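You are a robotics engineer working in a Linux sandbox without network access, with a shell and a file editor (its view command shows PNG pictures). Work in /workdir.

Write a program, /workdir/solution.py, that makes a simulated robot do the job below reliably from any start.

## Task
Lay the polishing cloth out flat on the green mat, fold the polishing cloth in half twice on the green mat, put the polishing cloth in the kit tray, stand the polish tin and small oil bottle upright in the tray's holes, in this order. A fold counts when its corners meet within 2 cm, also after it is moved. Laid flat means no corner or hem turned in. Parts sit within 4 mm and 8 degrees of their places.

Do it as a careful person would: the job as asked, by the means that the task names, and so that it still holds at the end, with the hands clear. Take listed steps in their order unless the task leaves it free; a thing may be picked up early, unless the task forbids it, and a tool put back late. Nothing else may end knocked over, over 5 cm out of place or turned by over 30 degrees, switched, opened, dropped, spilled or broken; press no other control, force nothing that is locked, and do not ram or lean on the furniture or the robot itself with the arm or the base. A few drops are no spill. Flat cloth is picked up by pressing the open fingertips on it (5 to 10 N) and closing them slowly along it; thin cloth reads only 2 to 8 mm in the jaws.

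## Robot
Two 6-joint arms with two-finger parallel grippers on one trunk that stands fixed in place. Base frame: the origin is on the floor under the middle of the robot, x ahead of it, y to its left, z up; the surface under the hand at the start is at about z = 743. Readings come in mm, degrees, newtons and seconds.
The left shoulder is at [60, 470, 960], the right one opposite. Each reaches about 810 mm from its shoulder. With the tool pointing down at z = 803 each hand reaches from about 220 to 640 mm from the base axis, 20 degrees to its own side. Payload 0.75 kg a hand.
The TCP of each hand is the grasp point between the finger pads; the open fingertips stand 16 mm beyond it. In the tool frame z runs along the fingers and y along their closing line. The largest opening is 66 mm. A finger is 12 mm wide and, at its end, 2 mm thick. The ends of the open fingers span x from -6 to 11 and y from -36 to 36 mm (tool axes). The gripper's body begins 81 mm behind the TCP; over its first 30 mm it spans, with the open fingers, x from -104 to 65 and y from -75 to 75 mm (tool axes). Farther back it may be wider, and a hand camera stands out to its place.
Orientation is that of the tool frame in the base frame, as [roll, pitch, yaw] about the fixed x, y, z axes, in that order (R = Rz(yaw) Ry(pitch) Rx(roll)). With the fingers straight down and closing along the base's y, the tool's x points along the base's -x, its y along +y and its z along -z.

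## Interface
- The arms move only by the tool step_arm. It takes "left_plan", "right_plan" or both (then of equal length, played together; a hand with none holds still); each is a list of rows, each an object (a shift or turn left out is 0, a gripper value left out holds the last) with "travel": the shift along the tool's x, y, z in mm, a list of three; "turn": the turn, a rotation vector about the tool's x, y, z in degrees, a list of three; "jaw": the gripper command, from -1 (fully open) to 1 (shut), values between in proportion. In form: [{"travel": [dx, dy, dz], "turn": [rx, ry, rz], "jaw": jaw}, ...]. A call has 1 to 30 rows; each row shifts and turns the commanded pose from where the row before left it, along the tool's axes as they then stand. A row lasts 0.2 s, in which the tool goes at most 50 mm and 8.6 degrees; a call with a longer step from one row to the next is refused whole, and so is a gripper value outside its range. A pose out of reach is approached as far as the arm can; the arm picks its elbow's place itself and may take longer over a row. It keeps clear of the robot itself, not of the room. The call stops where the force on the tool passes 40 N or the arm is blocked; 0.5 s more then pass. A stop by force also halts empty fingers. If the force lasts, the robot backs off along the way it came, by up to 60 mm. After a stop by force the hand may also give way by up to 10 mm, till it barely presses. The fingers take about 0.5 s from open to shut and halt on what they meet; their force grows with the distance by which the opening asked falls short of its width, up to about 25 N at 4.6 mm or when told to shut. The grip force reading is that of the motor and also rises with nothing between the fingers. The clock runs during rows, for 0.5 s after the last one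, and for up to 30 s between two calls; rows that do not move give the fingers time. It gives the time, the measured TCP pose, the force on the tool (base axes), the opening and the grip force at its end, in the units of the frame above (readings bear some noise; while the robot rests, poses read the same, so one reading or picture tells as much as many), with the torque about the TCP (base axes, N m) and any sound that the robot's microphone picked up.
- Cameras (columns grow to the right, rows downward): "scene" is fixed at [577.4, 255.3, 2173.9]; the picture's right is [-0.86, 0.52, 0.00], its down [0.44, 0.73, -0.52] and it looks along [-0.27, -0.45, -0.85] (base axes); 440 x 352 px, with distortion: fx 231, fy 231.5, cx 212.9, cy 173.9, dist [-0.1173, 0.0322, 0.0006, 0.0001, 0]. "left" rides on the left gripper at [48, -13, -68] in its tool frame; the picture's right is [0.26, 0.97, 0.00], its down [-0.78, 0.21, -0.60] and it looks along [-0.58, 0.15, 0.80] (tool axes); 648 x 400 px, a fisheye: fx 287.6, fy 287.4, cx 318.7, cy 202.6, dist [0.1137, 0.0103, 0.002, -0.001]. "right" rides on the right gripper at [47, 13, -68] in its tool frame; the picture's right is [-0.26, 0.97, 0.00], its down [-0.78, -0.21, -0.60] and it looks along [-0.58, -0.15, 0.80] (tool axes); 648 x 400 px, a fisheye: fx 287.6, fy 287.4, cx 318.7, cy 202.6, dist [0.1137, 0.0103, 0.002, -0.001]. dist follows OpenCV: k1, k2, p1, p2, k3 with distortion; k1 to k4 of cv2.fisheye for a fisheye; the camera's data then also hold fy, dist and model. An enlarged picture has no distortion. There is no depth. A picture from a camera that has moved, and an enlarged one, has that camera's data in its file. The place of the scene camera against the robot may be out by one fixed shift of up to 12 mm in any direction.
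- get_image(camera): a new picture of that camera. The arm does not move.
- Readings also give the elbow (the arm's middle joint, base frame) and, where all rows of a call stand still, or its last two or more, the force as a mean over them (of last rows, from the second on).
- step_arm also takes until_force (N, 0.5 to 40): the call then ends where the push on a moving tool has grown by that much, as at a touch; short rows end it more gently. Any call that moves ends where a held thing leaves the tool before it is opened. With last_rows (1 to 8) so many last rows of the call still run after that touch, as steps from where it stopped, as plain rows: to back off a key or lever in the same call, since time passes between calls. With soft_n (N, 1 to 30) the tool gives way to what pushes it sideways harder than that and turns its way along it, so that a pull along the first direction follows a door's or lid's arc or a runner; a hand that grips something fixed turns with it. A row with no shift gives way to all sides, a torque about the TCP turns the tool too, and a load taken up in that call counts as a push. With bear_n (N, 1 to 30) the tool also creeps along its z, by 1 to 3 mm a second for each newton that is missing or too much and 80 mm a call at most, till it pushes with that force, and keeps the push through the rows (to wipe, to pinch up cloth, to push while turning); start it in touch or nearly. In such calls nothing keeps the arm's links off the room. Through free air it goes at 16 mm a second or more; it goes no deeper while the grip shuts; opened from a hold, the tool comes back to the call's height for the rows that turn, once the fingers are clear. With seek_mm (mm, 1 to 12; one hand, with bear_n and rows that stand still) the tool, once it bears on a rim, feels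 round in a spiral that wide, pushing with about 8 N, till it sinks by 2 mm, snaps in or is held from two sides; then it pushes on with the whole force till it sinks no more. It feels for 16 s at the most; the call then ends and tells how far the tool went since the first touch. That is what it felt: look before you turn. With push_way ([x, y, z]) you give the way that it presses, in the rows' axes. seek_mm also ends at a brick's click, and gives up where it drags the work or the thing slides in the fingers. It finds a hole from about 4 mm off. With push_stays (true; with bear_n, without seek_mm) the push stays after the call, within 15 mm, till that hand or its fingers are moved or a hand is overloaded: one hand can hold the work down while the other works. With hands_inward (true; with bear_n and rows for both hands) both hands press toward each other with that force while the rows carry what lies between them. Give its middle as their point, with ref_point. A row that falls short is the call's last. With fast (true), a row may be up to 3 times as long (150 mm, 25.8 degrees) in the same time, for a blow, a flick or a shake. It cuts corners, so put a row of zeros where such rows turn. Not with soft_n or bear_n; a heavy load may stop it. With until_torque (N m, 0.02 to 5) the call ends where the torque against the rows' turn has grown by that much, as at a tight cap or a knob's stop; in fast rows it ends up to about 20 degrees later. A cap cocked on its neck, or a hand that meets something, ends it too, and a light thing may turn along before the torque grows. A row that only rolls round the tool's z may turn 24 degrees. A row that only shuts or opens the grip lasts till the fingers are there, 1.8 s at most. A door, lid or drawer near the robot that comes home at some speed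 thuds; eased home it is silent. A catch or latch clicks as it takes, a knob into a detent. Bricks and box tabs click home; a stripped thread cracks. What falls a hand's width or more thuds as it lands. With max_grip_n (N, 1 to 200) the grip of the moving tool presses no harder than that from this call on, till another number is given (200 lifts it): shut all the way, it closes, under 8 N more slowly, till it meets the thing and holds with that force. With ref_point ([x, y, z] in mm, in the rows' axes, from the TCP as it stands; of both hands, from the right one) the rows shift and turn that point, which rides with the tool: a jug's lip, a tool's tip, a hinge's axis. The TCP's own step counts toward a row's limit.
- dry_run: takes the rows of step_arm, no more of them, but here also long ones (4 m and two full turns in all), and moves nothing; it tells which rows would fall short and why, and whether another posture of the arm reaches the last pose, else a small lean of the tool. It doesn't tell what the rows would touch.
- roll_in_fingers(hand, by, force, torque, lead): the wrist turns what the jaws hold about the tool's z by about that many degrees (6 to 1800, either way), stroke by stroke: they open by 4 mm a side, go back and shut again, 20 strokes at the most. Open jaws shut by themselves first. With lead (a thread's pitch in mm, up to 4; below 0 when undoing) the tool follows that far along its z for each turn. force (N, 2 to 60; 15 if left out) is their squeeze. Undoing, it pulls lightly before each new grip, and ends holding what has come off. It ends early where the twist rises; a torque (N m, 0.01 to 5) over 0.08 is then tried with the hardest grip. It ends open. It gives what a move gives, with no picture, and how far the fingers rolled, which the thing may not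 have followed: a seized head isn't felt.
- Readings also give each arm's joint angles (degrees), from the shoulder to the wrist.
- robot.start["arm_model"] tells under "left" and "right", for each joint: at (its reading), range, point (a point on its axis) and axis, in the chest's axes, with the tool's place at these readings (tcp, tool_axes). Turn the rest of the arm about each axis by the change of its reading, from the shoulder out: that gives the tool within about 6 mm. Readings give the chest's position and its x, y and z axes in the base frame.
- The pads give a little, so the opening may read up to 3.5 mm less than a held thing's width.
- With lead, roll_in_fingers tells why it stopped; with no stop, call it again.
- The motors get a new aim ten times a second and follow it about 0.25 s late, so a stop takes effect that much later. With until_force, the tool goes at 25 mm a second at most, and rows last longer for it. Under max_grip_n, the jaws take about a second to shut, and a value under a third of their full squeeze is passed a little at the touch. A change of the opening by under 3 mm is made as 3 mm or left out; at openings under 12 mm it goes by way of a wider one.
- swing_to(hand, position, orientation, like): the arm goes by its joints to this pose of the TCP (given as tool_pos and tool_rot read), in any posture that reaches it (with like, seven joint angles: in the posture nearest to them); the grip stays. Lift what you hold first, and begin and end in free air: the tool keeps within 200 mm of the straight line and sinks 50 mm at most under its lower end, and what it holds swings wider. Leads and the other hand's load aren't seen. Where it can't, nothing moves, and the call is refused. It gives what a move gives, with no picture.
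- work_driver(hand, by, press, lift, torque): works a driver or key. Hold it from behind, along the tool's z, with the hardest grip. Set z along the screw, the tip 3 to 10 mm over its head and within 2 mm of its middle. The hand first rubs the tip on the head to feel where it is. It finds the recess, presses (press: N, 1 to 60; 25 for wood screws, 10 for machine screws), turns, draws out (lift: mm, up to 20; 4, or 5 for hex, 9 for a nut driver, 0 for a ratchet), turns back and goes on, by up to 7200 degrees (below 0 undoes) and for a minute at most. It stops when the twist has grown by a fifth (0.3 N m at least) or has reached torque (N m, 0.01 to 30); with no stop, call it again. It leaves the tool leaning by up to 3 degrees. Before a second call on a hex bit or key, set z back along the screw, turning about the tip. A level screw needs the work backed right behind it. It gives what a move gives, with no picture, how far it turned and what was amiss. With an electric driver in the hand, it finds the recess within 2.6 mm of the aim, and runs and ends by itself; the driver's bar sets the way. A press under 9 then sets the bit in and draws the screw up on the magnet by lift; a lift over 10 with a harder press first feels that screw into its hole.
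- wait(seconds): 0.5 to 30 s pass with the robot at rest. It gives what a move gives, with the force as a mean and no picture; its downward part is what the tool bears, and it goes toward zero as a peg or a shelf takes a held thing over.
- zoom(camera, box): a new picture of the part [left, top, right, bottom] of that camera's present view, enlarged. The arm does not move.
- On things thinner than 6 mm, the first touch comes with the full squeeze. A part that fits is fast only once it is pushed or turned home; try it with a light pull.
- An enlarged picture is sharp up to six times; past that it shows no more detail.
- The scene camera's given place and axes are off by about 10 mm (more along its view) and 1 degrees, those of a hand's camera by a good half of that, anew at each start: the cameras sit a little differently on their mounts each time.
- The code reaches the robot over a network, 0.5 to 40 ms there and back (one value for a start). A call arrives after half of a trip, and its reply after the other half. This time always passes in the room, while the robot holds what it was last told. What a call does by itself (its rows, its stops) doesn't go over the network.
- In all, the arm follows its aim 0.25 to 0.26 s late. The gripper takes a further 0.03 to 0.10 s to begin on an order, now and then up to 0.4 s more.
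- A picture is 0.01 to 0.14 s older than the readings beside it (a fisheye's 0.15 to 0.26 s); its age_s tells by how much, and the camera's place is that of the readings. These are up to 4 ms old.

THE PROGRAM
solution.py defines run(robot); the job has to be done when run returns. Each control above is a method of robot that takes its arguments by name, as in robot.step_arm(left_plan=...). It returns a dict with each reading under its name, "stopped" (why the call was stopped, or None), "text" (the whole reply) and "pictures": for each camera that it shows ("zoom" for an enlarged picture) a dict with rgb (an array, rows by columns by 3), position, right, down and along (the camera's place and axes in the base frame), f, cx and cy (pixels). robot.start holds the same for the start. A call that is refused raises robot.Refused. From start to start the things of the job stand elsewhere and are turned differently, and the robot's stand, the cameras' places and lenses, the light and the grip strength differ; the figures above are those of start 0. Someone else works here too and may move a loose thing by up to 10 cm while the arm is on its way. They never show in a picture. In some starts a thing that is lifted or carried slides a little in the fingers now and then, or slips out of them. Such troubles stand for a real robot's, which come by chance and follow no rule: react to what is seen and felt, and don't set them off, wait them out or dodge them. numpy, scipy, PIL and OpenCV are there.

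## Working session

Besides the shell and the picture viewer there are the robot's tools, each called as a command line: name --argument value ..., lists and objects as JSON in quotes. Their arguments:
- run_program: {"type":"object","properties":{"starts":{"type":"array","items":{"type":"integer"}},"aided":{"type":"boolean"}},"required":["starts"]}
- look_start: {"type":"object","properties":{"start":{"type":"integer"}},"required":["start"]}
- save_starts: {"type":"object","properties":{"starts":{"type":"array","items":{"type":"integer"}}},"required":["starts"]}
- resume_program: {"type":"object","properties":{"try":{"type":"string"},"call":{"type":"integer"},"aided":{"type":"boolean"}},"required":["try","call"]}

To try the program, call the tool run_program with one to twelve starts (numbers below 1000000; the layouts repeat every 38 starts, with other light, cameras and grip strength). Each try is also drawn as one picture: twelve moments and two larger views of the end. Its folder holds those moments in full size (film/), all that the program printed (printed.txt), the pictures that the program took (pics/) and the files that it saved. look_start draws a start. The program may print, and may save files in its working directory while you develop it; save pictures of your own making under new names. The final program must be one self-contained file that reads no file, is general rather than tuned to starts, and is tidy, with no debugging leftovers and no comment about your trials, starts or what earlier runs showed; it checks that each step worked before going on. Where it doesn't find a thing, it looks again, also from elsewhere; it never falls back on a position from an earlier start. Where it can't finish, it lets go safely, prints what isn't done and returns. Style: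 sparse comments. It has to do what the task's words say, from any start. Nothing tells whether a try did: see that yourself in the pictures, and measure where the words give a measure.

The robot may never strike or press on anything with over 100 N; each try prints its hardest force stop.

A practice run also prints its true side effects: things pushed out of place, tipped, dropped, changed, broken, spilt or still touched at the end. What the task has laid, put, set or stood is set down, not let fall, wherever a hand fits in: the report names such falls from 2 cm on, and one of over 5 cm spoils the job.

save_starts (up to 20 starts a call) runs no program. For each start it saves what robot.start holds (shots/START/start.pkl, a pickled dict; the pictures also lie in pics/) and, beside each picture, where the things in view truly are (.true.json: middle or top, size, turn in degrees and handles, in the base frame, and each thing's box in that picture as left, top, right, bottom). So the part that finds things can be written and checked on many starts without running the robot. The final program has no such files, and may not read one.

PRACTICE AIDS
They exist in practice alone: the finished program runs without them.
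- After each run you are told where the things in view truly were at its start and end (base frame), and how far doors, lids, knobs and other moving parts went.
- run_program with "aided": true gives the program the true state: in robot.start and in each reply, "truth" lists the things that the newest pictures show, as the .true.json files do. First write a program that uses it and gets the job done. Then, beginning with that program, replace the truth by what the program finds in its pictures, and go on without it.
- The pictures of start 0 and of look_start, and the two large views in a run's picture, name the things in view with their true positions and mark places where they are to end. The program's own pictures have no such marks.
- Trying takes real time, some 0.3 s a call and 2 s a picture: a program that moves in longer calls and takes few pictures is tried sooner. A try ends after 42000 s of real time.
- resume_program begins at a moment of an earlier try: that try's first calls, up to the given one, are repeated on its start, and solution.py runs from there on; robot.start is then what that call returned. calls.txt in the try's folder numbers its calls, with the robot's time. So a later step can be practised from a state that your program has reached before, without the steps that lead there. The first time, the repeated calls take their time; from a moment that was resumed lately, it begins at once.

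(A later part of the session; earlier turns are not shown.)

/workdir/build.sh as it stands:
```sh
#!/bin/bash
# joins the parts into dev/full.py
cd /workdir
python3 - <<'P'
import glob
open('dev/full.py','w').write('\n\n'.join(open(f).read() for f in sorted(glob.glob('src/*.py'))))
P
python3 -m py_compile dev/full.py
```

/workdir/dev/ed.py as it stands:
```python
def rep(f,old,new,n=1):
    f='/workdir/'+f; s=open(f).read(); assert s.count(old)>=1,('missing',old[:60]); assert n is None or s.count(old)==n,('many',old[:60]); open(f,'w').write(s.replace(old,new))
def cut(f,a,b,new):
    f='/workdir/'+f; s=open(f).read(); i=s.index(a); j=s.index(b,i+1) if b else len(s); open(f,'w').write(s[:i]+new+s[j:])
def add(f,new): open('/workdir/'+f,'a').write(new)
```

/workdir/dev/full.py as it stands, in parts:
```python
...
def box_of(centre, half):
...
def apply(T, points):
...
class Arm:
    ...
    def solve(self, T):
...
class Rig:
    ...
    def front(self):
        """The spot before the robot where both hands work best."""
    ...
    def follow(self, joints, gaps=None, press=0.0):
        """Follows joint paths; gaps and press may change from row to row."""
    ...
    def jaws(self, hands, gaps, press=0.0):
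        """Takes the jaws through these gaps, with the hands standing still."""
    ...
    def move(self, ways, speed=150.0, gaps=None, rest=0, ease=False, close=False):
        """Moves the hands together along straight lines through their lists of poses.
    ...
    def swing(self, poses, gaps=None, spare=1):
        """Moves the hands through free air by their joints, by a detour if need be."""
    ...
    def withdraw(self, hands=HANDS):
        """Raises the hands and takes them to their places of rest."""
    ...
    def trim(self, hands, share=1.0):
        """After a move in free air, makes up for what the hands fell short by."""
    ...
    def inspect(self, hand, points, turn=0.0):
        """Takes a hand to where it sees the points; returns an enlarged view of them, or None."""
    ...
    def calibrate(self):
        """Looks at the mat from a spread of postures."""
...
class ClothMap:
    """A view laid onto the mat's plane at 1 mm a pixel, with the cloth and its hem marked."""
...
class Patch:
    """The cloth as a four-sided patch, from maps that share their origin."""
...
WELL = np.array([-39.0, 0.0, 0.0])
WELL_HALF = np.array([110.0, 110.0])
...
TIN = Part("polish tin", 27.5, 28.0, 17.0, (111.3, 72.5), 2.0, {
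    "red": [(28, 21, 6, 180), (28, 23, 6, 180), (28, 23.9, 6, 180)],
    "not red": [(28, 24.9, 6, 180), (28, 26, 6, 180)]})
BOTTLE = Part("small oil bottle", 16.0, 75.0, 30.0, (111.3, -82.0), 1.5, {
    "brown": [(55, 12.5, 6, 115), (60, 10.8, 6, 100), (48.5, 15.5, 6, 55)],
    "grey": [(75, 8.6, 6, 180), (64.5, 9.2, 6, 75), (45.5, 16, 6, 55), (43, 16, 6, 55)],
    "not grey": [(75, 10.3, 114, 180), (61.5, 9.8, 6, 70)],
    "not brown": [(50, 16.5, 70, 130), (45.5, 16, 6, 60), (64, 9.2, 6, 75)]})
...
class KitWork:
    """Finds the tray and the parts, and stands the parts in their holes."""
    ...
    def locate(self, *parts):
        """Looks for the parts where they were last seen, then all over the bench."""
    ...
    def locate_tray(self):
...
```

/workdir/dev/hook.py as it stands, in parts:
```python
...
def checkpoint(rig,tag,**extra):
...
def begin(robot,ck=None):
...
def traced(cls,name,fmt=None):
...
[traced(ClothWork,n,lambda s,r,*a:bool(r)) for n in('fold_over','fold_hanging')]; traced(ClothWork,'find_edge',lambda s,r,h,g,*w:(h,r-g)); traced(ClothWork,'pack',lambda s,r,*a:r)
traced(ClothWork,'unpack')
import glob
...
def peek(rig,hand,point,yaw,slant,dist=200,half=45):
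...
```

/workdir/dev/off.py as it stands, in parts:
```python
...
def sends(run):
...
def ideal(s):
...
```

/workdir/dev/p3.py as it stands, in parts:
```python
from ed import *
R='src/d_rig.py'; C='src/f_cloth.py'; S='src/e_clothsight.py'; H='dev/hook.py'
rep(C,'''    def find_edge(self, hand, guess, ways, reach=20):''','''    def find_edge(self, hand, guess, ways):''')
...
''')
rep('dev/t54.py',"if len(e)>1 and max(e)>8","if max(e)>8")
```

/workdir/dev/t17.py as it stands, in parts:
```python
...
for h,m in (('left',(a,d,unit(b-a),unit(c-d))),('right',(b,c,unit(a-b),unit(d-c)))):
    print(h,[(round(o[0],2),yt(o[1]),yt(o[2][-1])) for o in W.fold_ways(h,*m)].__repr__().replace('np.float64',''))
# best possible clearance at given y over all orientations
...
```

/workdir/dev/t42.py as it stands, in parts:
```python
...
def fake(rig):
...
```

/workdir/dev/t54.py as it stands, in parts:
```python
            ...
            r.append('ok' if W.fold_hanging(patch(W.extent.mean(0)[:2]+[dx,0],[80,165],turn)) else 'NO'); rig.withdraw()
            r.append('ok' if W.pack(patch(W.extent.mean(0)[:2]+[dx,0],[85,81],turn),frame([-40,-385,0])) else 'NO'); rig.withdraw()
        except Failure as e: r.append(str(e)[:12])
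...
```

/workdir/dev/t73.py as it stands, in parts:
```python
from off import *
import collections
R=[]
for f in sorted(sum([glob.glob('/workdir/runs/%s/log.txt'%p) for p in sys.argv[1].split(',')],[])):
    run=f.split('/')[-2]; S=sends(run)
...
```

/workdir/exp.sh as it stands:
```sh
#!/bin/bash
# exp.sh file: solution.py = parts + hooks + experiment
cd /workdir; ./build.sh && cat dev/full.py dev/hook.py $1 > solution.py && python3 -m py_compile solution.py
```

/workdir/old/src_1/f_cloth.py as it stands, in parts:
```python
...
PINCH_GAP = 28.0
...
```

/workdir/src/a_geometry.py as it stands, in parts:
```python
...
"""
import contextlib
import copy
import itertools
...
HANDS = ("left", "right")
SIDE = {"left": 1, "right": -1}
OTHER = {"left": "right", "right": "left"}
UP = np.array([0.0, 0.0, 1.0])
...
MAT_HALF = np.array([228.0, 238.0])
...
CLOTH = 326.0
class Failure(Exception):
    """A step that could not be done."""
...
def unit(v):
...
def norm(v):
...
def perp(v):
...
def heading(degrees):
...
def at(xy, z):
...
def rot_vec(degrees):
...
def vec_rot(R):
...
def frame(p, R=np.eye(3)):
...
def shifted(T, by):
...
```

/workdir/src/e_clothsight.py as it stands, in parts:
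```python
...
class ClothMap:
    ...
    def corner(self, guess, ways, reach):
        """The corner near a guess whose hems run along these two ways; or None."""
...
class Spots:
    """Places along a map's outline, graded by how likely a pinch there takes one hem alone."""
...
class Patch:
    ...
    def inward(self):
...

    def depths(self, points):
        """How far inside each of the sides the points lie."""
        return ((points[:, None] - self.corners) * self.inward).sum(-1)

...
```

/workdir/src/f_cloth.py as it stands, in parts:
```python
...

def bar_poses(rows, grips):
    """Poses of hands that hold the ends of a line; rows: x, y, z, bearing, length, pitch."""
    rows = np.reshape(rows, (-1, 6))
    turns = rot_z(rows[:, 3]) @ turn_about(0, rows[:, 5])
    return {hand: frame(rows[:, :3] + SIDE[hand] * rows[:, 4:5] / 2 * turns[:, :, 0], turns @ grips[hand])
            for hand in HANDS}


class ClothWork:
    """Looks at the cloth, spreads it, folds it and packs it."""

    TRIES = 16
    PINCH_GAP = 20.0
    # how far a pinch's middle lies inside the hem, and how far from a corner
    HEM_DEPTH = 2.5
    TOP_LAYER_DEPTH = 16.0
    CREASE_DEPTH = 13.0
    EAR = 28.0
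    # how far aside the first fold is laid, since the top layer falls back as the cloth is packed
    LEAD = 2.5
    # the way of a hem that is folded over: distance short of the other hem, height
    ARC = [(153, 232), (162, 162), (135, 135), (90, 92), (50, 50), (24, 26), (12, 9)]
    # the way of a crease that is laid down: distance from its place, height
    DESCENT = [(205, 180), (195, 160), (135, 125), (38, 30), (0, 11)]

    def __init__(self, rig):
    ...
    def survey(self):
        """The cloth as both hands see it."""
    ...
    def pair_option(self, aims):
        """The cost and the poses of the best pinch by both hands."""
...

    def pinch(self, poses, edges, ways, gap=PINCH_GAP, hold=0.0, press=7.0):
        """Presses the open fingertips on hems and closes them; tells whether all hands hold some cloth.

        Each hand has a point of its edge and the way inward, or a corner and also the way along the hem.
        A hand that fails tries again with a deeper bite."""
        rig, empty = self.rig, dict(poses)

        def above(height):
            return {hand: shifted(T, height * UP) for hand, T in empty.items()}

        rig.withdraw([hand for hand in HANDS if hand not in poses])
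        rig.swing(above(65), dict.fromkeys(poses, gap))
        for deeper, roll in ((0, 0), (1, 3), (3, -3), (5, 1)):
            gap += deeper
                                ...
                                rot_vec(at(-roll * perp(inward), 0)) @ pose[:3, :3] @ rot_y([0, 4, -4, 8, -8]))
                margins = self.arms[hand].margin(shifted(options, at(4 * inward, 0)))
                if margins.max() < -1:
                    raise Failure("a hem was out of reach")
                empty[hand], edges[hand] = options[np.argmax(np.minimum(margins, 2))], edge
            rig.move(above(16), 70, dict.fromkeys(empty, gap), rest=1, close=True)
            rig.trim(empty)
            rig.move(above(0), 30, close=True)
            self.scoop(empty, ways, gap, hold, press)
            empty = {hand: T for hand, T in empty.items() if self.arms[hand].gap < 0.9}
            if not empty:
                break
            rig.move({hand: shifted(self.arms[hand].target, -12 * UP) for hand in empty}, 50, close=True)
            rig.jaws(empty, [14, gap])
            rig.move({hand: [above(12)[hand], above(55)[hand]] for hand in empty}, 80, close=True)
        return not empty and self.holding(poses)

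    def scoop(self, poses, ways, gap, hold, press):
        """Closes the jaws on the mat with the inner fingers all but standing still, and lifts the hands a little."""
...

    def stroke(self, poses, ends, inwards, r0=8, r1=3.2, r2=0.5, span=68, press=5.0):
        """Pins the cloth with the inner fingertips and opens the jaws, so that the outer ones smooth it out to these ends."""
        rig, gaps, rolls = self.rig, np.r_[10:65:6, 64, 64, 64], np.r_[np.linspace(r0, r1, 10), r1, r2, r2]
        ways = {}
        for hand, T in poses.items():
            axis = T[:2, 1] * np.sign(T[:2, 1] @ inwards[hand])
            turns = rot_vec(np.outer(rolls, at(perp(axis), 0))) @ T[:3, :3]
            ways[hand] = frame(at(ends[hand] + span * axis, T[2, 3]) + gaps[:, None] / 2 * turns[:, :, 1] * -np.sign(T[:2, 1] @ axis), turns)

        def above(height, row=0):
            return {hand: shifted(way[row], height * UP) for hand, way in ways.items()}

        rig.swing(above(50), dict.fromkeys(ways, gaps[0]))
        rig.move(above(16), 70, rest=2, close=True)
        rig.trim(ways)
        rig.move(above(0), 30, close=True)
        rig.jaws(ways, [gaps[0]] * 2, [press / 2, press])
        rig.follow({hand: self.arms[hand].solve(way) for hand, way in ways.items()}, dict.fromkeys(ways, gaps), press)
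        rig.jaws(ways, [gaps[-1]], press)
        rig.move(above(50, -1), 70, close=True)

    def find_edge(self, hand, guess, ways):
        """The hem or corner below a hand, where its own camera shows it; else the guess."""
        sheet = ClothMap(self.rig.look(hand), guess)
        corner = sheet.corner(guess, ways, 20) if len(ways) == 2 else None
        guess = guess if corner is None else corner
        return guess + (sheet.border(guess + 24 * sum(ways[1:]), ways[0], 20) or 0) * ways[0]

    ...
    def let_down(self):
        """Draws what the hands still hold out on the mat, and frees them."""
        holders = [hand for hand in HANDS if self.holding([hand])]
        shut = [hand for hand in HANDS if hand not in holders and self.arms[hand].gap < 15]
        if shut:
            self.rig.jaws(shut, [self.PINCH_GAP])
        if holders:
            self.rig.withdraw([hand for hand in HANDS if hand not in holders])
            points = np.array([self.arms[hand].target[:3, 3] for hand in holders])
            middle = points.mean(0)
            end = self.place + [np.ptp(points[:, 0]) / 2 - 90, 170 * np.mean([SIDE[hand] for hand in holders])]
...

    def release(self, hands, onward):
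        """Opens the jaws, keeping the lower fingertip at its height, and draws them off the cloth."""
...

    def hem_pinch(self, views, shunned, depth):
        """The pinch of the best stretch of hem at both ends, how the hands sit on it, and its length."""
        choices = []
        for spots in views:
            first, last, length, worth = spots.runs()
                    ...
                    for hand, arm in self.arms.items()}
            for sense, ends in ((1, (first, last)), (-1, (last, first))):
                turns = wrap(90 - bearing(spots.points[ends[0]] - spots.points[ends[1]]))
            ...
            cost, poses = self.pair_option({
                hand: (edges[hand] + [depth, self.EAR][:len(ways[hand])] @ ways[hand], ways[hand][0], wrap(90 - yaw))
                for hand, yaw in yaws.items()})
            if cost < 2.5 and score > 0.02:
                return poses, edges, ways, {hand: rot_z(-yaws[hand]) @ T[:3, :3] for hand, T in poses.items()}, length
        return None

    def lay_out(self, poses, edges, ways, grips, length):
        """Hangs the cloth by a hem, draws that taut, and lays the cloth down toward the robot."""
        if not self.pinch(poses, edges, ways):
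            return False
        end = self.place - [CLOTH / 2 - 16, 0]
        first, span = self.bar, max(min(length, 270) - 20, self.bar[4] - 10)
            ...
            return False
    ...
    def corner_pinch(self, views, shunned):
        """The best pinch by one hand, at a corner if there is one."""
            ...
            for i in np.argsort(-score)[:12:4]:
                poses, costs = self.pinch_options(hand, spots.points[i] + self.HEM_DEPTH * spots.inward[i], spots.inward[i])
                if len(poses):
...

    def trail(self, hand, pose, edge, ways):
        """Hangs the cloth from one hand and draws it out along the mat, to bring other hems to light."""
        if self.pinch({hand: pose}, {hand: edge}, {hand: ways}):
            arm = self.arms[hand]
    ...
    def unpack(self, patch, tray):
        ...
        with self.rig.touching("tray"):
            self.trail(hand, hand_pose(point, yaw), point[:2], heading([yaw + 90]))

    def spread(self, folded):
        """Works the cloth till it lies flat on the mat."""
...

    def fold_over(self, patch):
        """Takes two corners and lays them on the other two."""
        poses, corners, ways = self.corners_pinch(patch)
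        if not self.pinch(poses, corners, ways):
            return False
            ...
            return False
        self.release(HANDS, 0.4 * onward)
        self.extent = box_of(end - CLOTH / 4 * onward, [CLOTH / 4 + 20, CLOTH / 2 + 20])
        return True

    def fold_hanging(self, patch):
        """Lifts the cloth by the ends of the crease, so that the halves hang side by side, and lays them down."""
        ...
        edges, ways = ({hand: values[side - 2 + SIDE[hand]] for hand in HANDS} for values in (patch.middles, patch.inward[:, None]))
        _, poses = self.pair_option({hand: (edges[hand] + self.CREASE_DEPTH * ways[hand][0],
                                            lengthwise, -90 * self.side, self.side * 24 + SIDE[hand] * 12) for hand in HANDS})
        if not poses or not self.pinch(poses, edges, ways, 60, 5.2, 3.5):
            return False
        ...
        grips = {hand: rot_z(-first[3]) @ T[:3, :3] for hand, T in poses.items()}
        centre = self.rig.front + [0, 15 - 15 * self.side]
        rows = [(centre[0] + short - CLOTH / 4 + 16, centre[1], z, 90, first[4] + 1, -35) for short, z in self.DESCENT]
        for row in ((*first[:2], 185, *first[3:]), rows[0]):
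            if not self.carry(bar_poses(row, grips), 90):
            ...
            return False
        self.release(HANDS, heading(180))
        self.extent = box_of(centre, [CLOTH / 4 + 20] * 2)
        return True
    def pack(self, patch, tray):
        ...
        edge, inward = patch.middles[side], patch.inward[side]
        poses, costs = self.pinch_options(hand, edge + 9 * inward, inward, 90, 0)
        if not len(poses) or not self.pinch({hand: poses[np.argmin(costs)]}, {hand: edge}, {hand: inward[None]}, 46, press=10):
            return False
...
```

```bash
cd /workdir/dev && python3 - <<'E'
from off import *
for run,a,b in (('086_start13',795,813),('086_start9',888,908),('086_start37',815,830)):
    print(run)
    for s in sends(run):
        if a<=s['n']<=b and ('release' in s['by'] or 'carry' in s['by'] or 'swing' in s['by']):
            print(s['n'],s['h'][0],[x for x in s['by'] if x in('release','carry','swing')],s['P'][:3,3].round(),(s['P']-s['T'])[:3,3].round(),'z',s['P'][:3,2].round(2),'y',s['P'][:3,1].round(2),s['gap'],s['stop'][:20])
E
grep -A12 'CHECKPOINT packed' ../runs/086_start3/log.txt | cut -c1-150 | head -14
```

```text
086_start13
801 l ['carry'] [-66.  40. 188.] [ 1. -3.  3.] z [ 0.5  -0.03 -0.87] y [ 0.04  1.   -0.02] 5.4 
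801 r ['carry'] [ 74.  41. 183.] [ 2. -1. -2.] z [-0.09  0.38 -0.92] y [0.09 0.93 0.37] 5.1 
804 l ['carry'] [182. 140. 185.] [5. 3. 5.] z [ 0.49 -0.5  -0.71] y [ 0.81 -0.02  0.58] 5.1 
804 r ['carry'] [177.  -3. 178.] [ 0. -1. -2.] z [ 0.55  0.07 -0.83] y [ 0.82 -0.21  0.53] 5.1 
807 l ['carry'] [-20. 137.  15.] [ 8. -0.  4.] z [ 0.1  -0.51 -0.86] y [ 0.99 -0.02  0.13] 5.4 
807 r ['carry'] [-27.  -2.  10.] [ 2. -0. -1.] z [ 0.55  0.05 -0.83] y [0.7  0.52 0.49] 5.1 
808 l ['release'] [-28. 137.  14.] [ 6. -0.  1.] z [ 0.1  -0.51 -0.86] y [ 0.99 -0.01  0.12] 26.5 
808 r ['release'] [-34.  -3.  17.] [-0. -2. -2.] z [ 0.55  0.05 -0.83] y [0.69 0.54 0.49] 26.2 
809 l ['release'] [-55. 138.  74.] [5. 1. 1.] z [ 0.09 -0.5  -0.86] y [ 0.99 -0.02  0.12] 26.5 
809 r ['release'] [-60.  -2.  76.] [-0. -1. -2.] z [ 0.55  0.05 -0.83] y [0.69 0.54 0.49] 26.2 
811 r ['swing'] [-24.  16. 226.] [ 1. -1. -0.] z [-0.04 -0.02 -1.  ] y [-0.78  0.62  0.02] 66.0 
811 l ['swing'] [-64. 195. 283.] [ 6. -0.  4.] z [ 0.17 -0.21 -0.96] y [0.91 0.41 0.07] 66.0 
086_start9
895 l ['carry'] [ 24.  -7. 187.] [ 1. -0.  2.] z [-0.09 -0.39 -0.92] y [-0.06  0.92 -0.38] 5.2 
895 r ['carry'] [-112.   -9.  185.] [ 3. -1.  0.] z [ 0.5  -0.   -0.87] y [0.01 1.   0.  ] 4.9 
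898 l ['carry'] [126.  69. 181.] [3. 2. 1.] z [ 0.56 -0.07 -0.83] y [-0.82 -0.19 -0.54] 5.2 
898 r ['carry'] [125. -74. 180.] [ 2. -2. -0.] z [ 0.5   0.5  -0.71] y [-0.82  0.01 -0.57] 5.5 
901 l ['carry'] [-77.  64.  13.] [ 4. -3.  2.] z [ 0.57 -0.04 -0.82] y [-0.68  0.53 -0.5 ] 5.2 
901 r ['carry'] [-77. -73.  14.] [ 5. -1.  3.] z [ 0.1   0.5  -0.86] y [-0.99  0.01 -0.12] 5.5 
902 l ['release'] [-82.  66.  19.] [ 5. -1.  0.] z [ 0.57 -0.04 -0.82] y [-0.68  0.54 -0.5 ] 26.0 
902 r ['release'] [-84. -74.  13.] [ 3. -2. -0.] z [ 0.1   0.5  -0.86] y [-0.99  0.02 -0.11] 25.5 
903 l ['release'] [-110.   66.   79.] [ 3. -1.  0.] z [ 0.57 -0.04 -0.82] y [-0.68  0.54 -0.5 ] 26.0 
903 r ['release'] [-111.  -73.   72.] [ 2. -1. -2.] z [ 0.1   0.5  -0.86] y [-0.99  0.01 -0.11] 25.5 
905 r ['swing'] [-39. -42. 164.] [ 4. -3.  2.] z [ 0.02  0.04 -1.  ] y [-0.93  0.38 -0.  ] 65.5 
905 l ['swing'] [-119.  121.  278.] [ 2. -2.  2.] z [ 0.16 -0.2  -0.97] y [0.9  0.43 0.06] 65.8 
086_start37
819 l ['carry'] [-105.  -13.  184.] [ 1.  1. -1.] z [ 0.5   0.02 -0.87] y [-0.03  1.    0.01] 6.1 
819 r ['carry'] [ 29.  -8. 186.] [-1. -0.  1.] z [-0.12  0.39 -0.91] y [0.01 0.92 0.39] 5.1 
822 l ['carry'] [131.  90. 178.] [ 1.  2. -2.] z [ 0.48 -0.49 -0.72] y [ 0.82 -0.03  0.57] 6.3 
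822 r ['carry'] [128. -48. 181.] [-1.  1.  1.] z [ 0.57  0.15 -0.81] y [ 0.82 -0.2   0.54] 5.1 
825 l ['carry'] [-74.  88.  12.] [ 1. -0.  1.] z [ 0.09 -0.5  -0.86] y [ 0.99 -0.03  0.11] 6.3 
825 r ['carry'] [-75. -48.  12.] [0. 2. 1.] z [ 0.57  0.07 -0.82] y [0.69 0.51 0.52] 5.3 
826 l ['release'] [-81.  88.  12.] [-0.  1. -2.] z [ 0.08 -0.49 -0.87] y [ 0.99 -0.03  0.11] 26.2 
826 r ['release'] [-80. -48.  18.] [ 0.  1. -1.] z [ 0.57  0.06 -0.82] y [0.68 0.52 0.51] 25.6 
827 l ['release'] [-108.   88.   71.] [-1.  1. -2.] z [ 0.08 -0.49 -0.87] y [ 0.99 -0.03  0.1 ] 26.2 
827 r ['release'] [-109.  -48.   76.] [-3.  2. -2.] z [ 0.56  0.06 -0.82] y [0.69 0.52 0.51] 25.6 
829 l ['swing'] [-112.  155.  358.] [3. 2. 1.] z [ 0.09 -0.11 -0.99] y [0.91 0.41 0.04] 65.9 
829 r ['swing'] [-73. -31. 233.] [-1.  1.  1.] z [-0.02 -0.02 -1.  ] y [-0.78  0.62  0.01] 65.7 
[159 t241 r722] CHECKPOINT packed
[166 t247 r728] find_edge ('right', array([0., 0.]))
[169 t251 r739] jaws [('r', array([-0. , -1.1, -1.6]), array([ 0.,  1., 10.]), 20.5, 0.3)]
[171 t256 r773] jaws [('r', array([ 2.8, -5.7, -1.8]), array([3., 2., 5.]), 0.0, 26.1)]
[174 t258 r780] jaws [('r', array([-0.1, -2.6, -1.3]), array([-2., -2.,  2.]), 20.0, 0.2)]
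[177 t261 r783] find_edge ('right', array([0., 0.]))
[180 t264 r793] jaws [('r', array([ 0.7, -0.2, -1.2]), array([1., 2., 9.]), 19.8, 0.0)]
[182 t274 r859] jaws [('r', array([ 0.1, -1.1, -1.5]), array([ 2., -1.,  3.]), 0.0, 25.9)]
[185 t277 r864] jaws [('r', array([1.8, 0.1, 0.6]), array([-1., -1.,  2.]), 20.9, 0.0)]
[188 t279 r867] find_edge ('right', array([0., 0.]))
[191 t282 r876] jaws [('r', array([ 0.1,  0. , -1.4]), array([ 2.,  0., 10.]), 24.2, 0.3)]
[193 t288 r916] jaws [('r', array([ 2.8, -5.5, -1.5]), array([ 2., -1.,  7.]), 0.0, 25.7)]
[196 t291 r924] jaws [('r', array([-1.5, -1. , -2.3]), array([-4., -3.,  2.]), 24.0, 0.0)]
```

```bash
cd /workdir/dev && python3 - <<'E'
from ed import *
f='src/f_cloth.py'
rep('src/a_geometry.py','import contextlib\n','import collections\nimport contextlib\n')
rep(f,'''def bar_poses(''','''# a pinch: how far its middle lies inside the edge, the jaws' gap before and after, and the force on the mat
Bite = collections.namedtuple("Bite", "depth gap hold press")
HEM = Bite(2.5, 20.0, 0.0, 7.0)
TOP_LAYER = Bite(20.0, 30.0, 0.0, 4.0)
TWO_LAYERS = Bite(13.0, 60.0, 5.2, 3.5)
ALL_LAYERS = Bite(9.0, 46.0, 0.0, 10.0)


def bar_poses(''')
cut(f,'    PINCH_GAP = 20.0','    EAR = 28.0','''    # how far from a corner its hem is pinched
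''')
rep(f,'def pinch(self, poses, edges, ways, gap=PINCH_GAP, hold=0.0, press=7.0):','def pinch(self, poses, edges, ways, bite):')
rep(f,'rig, empty = self.rig, dict(poses)','rig, empty, gap = self.rig, dict(poses), bite.gap')
rep(f,'self.scoop(empty, ways, gap, hold, press)','self.scoop(empty, ways, gap, bite.hold, bite.press)')
rep(f,'[self.PINCH_GAP]','[HEM.gap]')
rep(f,'def hem_pinch(self, views, shunned, depth):','def hem_pinch(self, views, shunned, bite, flip):')
rep(f,'''        """The pinch of the best stretch of hem at both ends, how the hands sit on it, and its length."""''','''        """The pinch of the best stretch of hem at both ends, how the hands sit on it, and its length.

        With flip, the cloth is to come down on its other face."""''')
rep(f,'((1, (first, last)), (-1, (last, first))):','((1, (first, last)), (-1, (last, first)))[int(flip):]:')
rep(f,'[depth, self.EAR][:len','[bite.depth, self.EAR][:len')
rep(f,'return poses, edges, ways, {hand: rot_z','return (poses, edges, ways, bite), {hand: rot_z')
rep(f,'def lay_out(self, poses, edges, ways, grips, length):','def lay_out(self, pinch, grips, length):')
rep(f,'''        if not self.pinch(poses, edges, ways):
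            return False
        end = self.place''','''        if not self.pinch(*pinch):
            return False
        end = self.place''')
rep(f,'self.HEM_DEPTH * spots.inward[i]','HEM.depth * spots.inward[i]')
rep(f,'def trail(self, hand, pose, edge, ways):','def trail(self, hand, pose, edge, ways, bite):')
rep(f,'{hand: edge}, {hand: ways}):','{hand: edge}, {hand: ways}, bite):')
rep(f,'heading([yaw + 90]))','heading([yaw + 90]), TOP_LAYER)')
rep(f,'self.CREASE_DEPTH','TWO_LAYERS.depth')
rep(f,'ways, 60, 5.2, 3.5)','ways, TWO_LAYERS)')
rep(f,'edge + 9 * inward','edge + ALL_LAYERS.depth * inward')
rep(f,'46, press=10)','ALL_LAYERS)')
cut(f,'    def stroke(self','    def find_edge(','''    def stroke(self, poses, ends, inwards):
        """Pins the cloth with the inner fingertips, smooths it out with the outer ones, and presses these on the ends."""
        rig, ways = self.rig, {}
        gaps, rolls = np.r_[10:65:6, 64, 64, 64, 64], np.r_[8:3.2:10j, 3.2, 0.5, 0.5, 0.5]
        for hand, T in poses.items():
            sense = np.sign(T[:2, 1] @ inwards[hand])
            turns = rot_vec(np.outer(sense * rolls, at(perp(T[:2, 1]), 0))) @ T[:3, :3]
            pin = at(ends[hand] + sense * (gaps[-1] + 4) * T[:2, 1], T[2, 3])
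            ways[hand] = frame(pin - sense * gaps[:, None] / 2 * turns[:, :, 1], turns)

        def above(height, row=0):
            return {hand: shifted(way[row], height * UP) for hand, way in ways.items()}

        rig.swing(above(50), dict.fromkeys(ways, gaps[0]))
        rig.move(above(16), 70, rest=1, close=True)
        rig.trim(ways)
        rig.move(above(0), 30, close=True)
        rig.jaws(ways, [gaps[0]] * 2, [2.5, 5])
        rig.follow({hand: self.arms[hand].solve(way) for hand, way in ways.items()}, dict.fromkeys(ways, gaps), 5)
        rig.move(above(50, -1), 70, close=True)

    def smooth(self, corners, ways):
        """Strokes out the kinks that pinches leave beside two corners."""
        for ear, slant in ((self.EAR, 0), (7, 0.6)):
            ends = {hand: corners[hand] + ear * ways[hand][1] for hand in HANDS}
            inwards = {hand: unit([1, slant] @ ways[hand]) for hand in HANDS}
            _, poses = self.pair_option({hand: (ends[hand] + 36 * inwards[hand], inwards[hand]) for hand in HANDS})
            if poses:
                self.stroke(poses, ends, inwards)

''')
cut(f,'    def spread(self','    def fold_over(','''    def spread(self, bite):
        """Works the cloth till it lies flat on the mat, beginning with this bite."""
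        shunned, areas = [], []
        for attempt in range(self.TRIES):
            patch = self.survey()
            is_open = patch.area > 0.93 * CLOTH ** 2 and patch.sides.min() > CLOTH - 20
            if is_open:
                for way in (heading(0), heading(180)):
                    self.attempt(self.smooth, *patch.hem_ends(way))
                patch = self.survey()
            flat = patch.unevenness < 1 + 0.03 * attempt
            if flat and (np.abs(patch.ring) < MAT_HALF + 3).all():
                return patch
            views = [Spots(*patch.sheets), Spots(*patch.sheets[::-1])]
            areas.append(patch.area / CLOTH ** 2)
            stuck = len(areas) > 2 and max(areas[-2:]) < min(areas[-3] + 0.04, 0.75)
            plan = None if stuck else self.hem_pinch(views, shunned, bite, is_open and not flat)
            if plan is None:
                plan = self.corner_pinch(views, shunned)
                self.attempt(self.trail, *plan, HEM)
                areas, shunned = [], [*shunned, plan[2]]
            elif self.attempt(self.lay_out, *plan):
                shunned = []
            else:
                areas, shunned = [], [*shunned, *plan[0][1].values()]
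            bite = HEM
        raise Failure("the polishing cloth could not be laid flat")

    def corners_pinch(self, patch):
        """The pinch of the open cloth's far corners, or else of its near ones."""
        for way in (heading(0), heading(180)):
            corners, ways = patch.hem_ends(way)
            _, poses = self.pair_option({hand: (corners[hand] + [HEM.depth, self.EAR] @ ways[hand], ways[hand][0]) for hand in HANDS})
            if poses:
                return poses, corners, ways
        raise Failure("the corners of the polishing cloth are out of reach")

''')
rep(f,'self.pinch(poses, corners, ways):','self.pinch(poses, corners, ways, HEM):')
rep(f,'''        self.release(HANDS, 0.4 * onward)
''','''        self.release(HANDS, 0.4 * onward)
        ways = {hand: np.array([-onward, -sense * SIDE[hand] * perp(onward)]) for hand in HANDS}
        self.smooth({hand: end - width / 2 * ways[hand][1] for hand in HANDS}, ways)
''')
rep(f,'''        centre = self.rig.front + [0, 15 - 15 * self.side]
        rows = [(centre[0] + short - CLOTH / 4 + 16, centre[1], z, 90, first[4] + 1, -35) for short, z in self.DESCENT]
''','''        centre, turn = self.rig.front + [self.DX, self.DY * self.side], self.TURN * self.side
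        rows = [(*centre + (short - CLOTH / 4 + 16) * heading(turn), z, 90 + turn, first[4] + 1, self.PITCH) for short, z in self.DESCENT]
''')
rep(f,'self.release(HANDS, heading(180))','self.release(HANDS, -1.5 * heading(turn))')
rep(f,'    TRIES = 16\n','    TRIES = 16\n    DX, DY, TURN, PITCH = 0, 0, 0, -35\n')
rep('src/e_clothsight.py','''    def depths(self, points):''','''    def hem_ends(self, way):
        """For each hand, its corner of the side that faces this way, and the ways inward and along the side."""
        side = np.argmin(self.inward @ way)
        corners = dict(zip(HANDS, sorted(self.corners[[side, side - 3]], key=lambda corner: -corner[1])))
        return corners, {hand: np.array([self.inward[side], unit(corners[OTHER[hand]] - corners[hand])]) for hand in HANDS}

    def depths(self, points):''')
rep('dev/hook.py',"traced(ClothWork,'unpack')","traced(ClothWork,'unpack'); traced(ClothWork,'stroke')")
E
../build.sh; cat > t79.py <<'E'
from t42 import *
for s in (10,):
  for DX,DY,TURN in itertools.product((0,40,70),(-40,0,40),(-15,0,20,35)):
    rig=ideal(s); W=ClothWork.__new__(ClothWork); W.rig=fake(rig); W.arms=rig.arms; W.side=1 if rig.front[1]>0 else -1; r=[]; _s=rig.steer; rig.pause=lambda s:None; W.DX,W.DY,W.TURN=DX,DY,TURN
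    def steer(ways):
        out=_s(ways); r.append('/'.join('%2d'%norm(vec_rot(np.reshape(ways[h],(-1,4,4))[-1,:3,:3].T@out[h][-1,:3,:3])) for h in out))
        if len(r)==3: r.append([(np.degrees(np.arcsin(out[h][-1,:2,1]@heading(90+TURN))).round(),np.degrees(np.arcsin(out[h][-1,2,1])).round()) for h in out])
        return out
    rig.steer=steer; W.find_edge=lambda h,g,*w:g
    try: W.fold_hanging(patch(rig.front-[28,30*W.side],[80,165]))
    except Failure as e: r.append('F')
    print(DX,DY,TURN,*[str(x).replace('np.float64','') for x in r[1:4]+r[5:]])
E
python3 t79.py
```

```text
0 -40 -15  0/21 11/30 [((0.0), (23.0)), ((21.0), (22.0))]
0 -40 0  0/24 28/21 [((-0.0), (6.0)), ((6.0), (23.0))]
0 -40 20  0/24  5/21 [((-3.0), (35.0)), ((-9.0), (21.0))]
0 -40 35  0/18 11/21 [((-2.0), (24.0)), ((-9.0), (21.0))]
0 0 -15  6/21 12/28 [((-2.0), (23.0)), ((20.0), (22.0))]
0 0 0  6/24 23/20 [((-0.0), (11.0)), ((4.0), (22.0))]
0 0 20  5/24 11/21 [((-7.0), (34.0)), ((-9.0), (21.0))]
0 0 35  0/24 11/21 [((-2.0), (24.0)), ((-9.0), (21.0))]
0 40 -15  5/21 12/27 [((-2.0), (23.0)), ((17.0), (22.0))]
0 40 0  5/24 23/20 [((0.0), (11.0)), ((2.0), (22.0))]
0 40 20  5/26 11/21 [((-7.0), (34.0)), ((-9.0), (21.0))]
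0 40 35  0/29 12/21 [((-3.0), (24.0)), ((-9.0), (21.0))]
40 -40 -15  6/24 10/25 [((-0.0), (24.0)), ((15.0), (22.0))]
40 -40 0  0/24 23/20 [((0.0), (11.0)), ((-3.0), (22.0))]
40 -40 20  0/24  5/21 [((-3.0), (35.0)), ((-9.0), (21.0))]
40 -40 35  0/26  4/21 [((-0.0), (30.0)), ((-9.0), (21.0))]
40 0 -15  0/24 10/24 [((-0.0), (24.0)), ((14.0), (23.0))]
40 0 0  0/24 23/20 [((0.0), (11.0)), ((-3.0), (22.0))]
40 0 20  5/26 11/21 [((-7.0), (34.0)), ((-9.0), (21.0))]
40 0 35  0/29  4/21 [((0.0), (30.0)), ((-9.0), (21.0))]
40 40 -15  6/22 11/23 [((0.0), (23.0)), ((12.0), (23.0))]
40 40 0  6/26 22/20 [((0.0), (12.0)), ((-4.0), (22.0))]
40 40 20  5/33 11/21 [((-7.0), (34.0)), ((-9.0), (21.0))]
40 40 35  0/37  5/21 [((-3.0), (35.0)), ((-9.0), (21.0))]
70 -40 -15 16/24  5/23 [((-0.0), (29.0)), ((10.0), (23.0))]
70 -40 0  0/24 18/21 [((-2.0), (17.0)), ((-9.0), (21.0))]
70 -40 20  0/26  5/21 [((-3.0), (35.0)), ((-9.0), (21.0))]
70 -40 35  0/29  4/21 [((0.0), (30.0)), ((-9.0), (21.0))]
70 0 -15 10/24  5/22 [((-0.0), (29.0)), ((9.0), (23.0))]
70 0 0  0/26 17/21 [((-0.0), (17.0)), ((-9.0), (21.0))]
70 0 20  0/29 11/21 [((-7.0), (34.0)), ((-9.0), (21.0))]
70 0 35  0/37  4/21 [((0.0), (30.0)), ((-9.0), (21.0))]
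70 40 -15  4/27  8/21 [((3.0), (27.0)), ((8.0), (23.0))]
70 40 0  0/30 17/21 [((-0.0), (17.0)), ((-9.0), (21.0))]
70 40 20  5/37 12/21 [((-7.0), (34.0)), ((-9.0), (21.0))]
70 40 35  0/63  5/21 [((0.0), (29.0)), ((-9.0), (21.0))]
```

```bash
cd /workdir/dev && python3 - <<'E'
from ed import *
f='src/f_cloth.py'
rep(f,'    DX, DY, TURN, PITCH = 0, 0, 0, -35\n','')
rep(f,'[self.DX, self.DY * self.side], self.TURN * self.side','[10, -35 * self.side], 20 * self.side')
rep(f,'self.PITCH','-35')
rep(f,'[CLOTH / 4 + 20] * 2','[CLOTH / 4 + 30] * 2')
rep('dev/t54.py','[85,81],turn)','[85,81],turn+20*W.side)')
rep('dev/t54.py',"        rig.steer=steer\n","        rig.steer=steer; _st=W.stroke; W.stroke=lambda *a:(r.append('s'),_st(*a))\n")
rep('dev/t54.py',"        try:\n","        try:\n            for w in (0,180): W.smooth(*patch(W.place+[dx,0],[163,163],turn).hem_ends(heading(w)))\n")
E
../build.sh; python3 t54.py 0,0 -12,-5 12,5
```

```text
 7 [393 -69] [415 -22] s s s s T-79/24,79/18 s s ok T0/36,0/12 5,29 0,24 5,21 18,0 ok T-70/0 ok
             s s s s T-84/30,84/6 10,0 10,0 s s ok T-5/30,-5/6 0,20 0,17 0,16 24,5 ok T-75/0 ok
             s s s s T-74/18,74/23 0,11 4,10 s s ok T4/36,5/12 0,34 0,24 5,21 18,0 ok T-65/0 ok
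10 [393 -19] [415 -22] s s s s T-79/24,79/18 s s ok T0/36,0/12 5,29 0,24 5,21 18,0 ok T-70/0 ok
             s s s s T-84/30,84/6 10,0 10,0 s s ok T-5/30,-5/6 0,20 0,17 0,16 24,5 ok T-75/0 ok
             s s s s T-74/18,74/23 0,11 4,10 s s ok T4/36,5/12 0,34 0,24 5,21 18,0 ok T-65/0 ok
 1 [393  81] [415  22] s s s s T-79/18,79/24 s s ok T0/12,0/36 29,5 24,0 21,5 0,18 ok T70/12 ok
             s s s s T-84/18,84/18 s s ok T-5/6,-5/30 26,5 18,0 16,0 5,24 ok T65/12 ok
             s s s s T-84/18,74/29 0,11 4,12 s s ok T5/12,4/36 29,0 24,0 21,5 0,18 ok T75/12 ok
26 [393 131] [415  72] s s s s T-89/12,69/29 0,11 0,12 s s ok T0/6,0/30 16,0 18,0 16,0 5,24 ok T70/12 ok
             s s s s T-94/12,74/24 s s ok NO T65/12 ok
             s s s s T-84/6,63/41 0,24 0,25 s s ok T5/12,4/36 21,5 24,0 21,5 0,18 ok T75/12 ok
21 [443 -69] [415 -22] s s s s T-79/24,79/18 s s ok T0/36,0/12 5,29 0,24 5,21 18,0 ok T-70/0 ok
             s s s s T-84/30,84/6 10,0 10,0 s s ok T-5/30,-5/6 0,20 0,17 0,16 24,5 ok T-75/0 ok
             s s s s T-74/18,74/23 0,11 4,10 s s ok T4/36,5/12 0,34 0,24 5,21 18,0 ok T-65/0 ok
 2 [443  31] [415  22] s s s s T-79/18,79/24 s s ok T0/12,0/36 29,5 24,0 21,5 0,18 ok T70/12 ok
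             s s s s T-84/18,84/18 s s ok T-5/6,-5/30 26,5 18,0 16,0 5,24 ok T65/12 ok
             s s s s T-84/18,74/29 0,11 4,12 s s ok T5/12,4/36 29,0 24,0 21,5 0,18 ok T75/12 ok
 3 [443 131] [415  72] s s s s T-89/12,69/29 0,11 0,12 s s ok T0/6,0/30 16,0 18,0 16,0 5,24 ok T70/12 ok
             s s s s T-94/12,74/24 s s ok NO T65/12 ok
             s s s s T-64/-23,95/0 11,0 13,0 10,5 s s ok T5/12,4/36 21,5 24,0 21,5 0,18 ok T75/12 ok
 0 [493 -19] [436 -22] s s s s T-79/30,79/24 10,5 10,10 s s ok T0/36,0/12 5,29 0,24 6,21 18,0 ok T-70/0 ok
             s s s s T-74/29,84/12 11,0 12,0 s s ok T-5/30,-5/6 0,20 0,17 0,16 24,5 ok T-75/0 ok
             s s s s T-74/30,74/29 6,11 10,16 s s ok T4/36,5/12 0,34 0,24 5,21 18,0 ok T-65/0 ok
25 [493  81] [436  22] s s s s T-79/24,79/30 5,10 10,10 s s ok T0/12,0/36 29,5 24,0 21,5 0,18 ok T70/12 ok
             s s s s T-74/23,74/18 11,0 10,4 s s ok T-5/6,-5/30 26,5 18,0 16,0 5,24 ok T65/12 ok
             s s s s T-74/18,64/35 4,23 5,20 s s ok T5/12,4/36 29,0 24,0 21,5 0,18 ok T75/12 ok
18 [543 -69] [486 -22] s s s T-90/0,90/0 s s ok T0/36,0/12 0,29 0,24 5,21 18,0 ok T-70/0 ok
             s s s T-95/0,85/0 s s ok T-4/36,-5/12 5,25 0,24 5,21 18,0 ok T-75/0 ok
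             s s T-85/0,95/0 s s ok T4/36,5/12 0,39 0,24 5,21 18,0 ok T-65/0 ok
```

```bash
cd /workdir/dev && cat > e23.py <<'E'
@guarded
def run(robot):
    global SNAP
    SNAP=False
    rig=begin(robot); rig.calibrate(); K=KitWork(rig); K.locate(TIN,BOTTLE); K.locate_tray(); W=ClothWork(rig); W.TRIES=10; bite=HEM
    for cycle in range(3):
        P=W.spread(bite); checkpoint(rig,'flat',P=P); bite=HEM
        if not W.attempt(W.fold_over,P): continue
        P=W.survey(); checkpoint(rig,'strip',P=P); bite=TOP_LAYER
        if not W.attempt(W.fold_hanging,P): continue
        P=W.survey(); m=W.side; k=np.argmax(P.corners@heading(65*m)); c=P.corners[k]+8*(P.inward[k]+P.inward[k-1]); h=HANDS[int(m<0)]; rig.withdraw([OTHER[h]])
        peek(rig,h,P.centre,-60*m,12,290,125); peek(rig,h,c,-70*m,55); peek(rig,h,c,-85*m,66,180); rig.withdraw()
        if cycle!=1: K.locate_tray()
        checkpoint(rig,'packet',P=P,tray=K.tray)
        if cycle!=1 and P.area<.32*CLOTH**2 and W.attempt(W.pack,P,K.tray):
            well=apply(K.tray,WELL); P=Patch([ClothMap(rig.inspect('right',box_of(well,WELL_HALF)),well)]); checkpoint(rig,'packed',P=P,tray=K.tray)
            c=P.corners[np.argmax(P.corners@[-m,1])]-[-8*m,8]; peek(rig,'right',c,0,15,220)
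            if cycle==0: W.attempt(W.unpack,P,K.tray); bite=HEM
E
cd .. && ./exp.sh dev/e23.py
```

```text
(no output)
```

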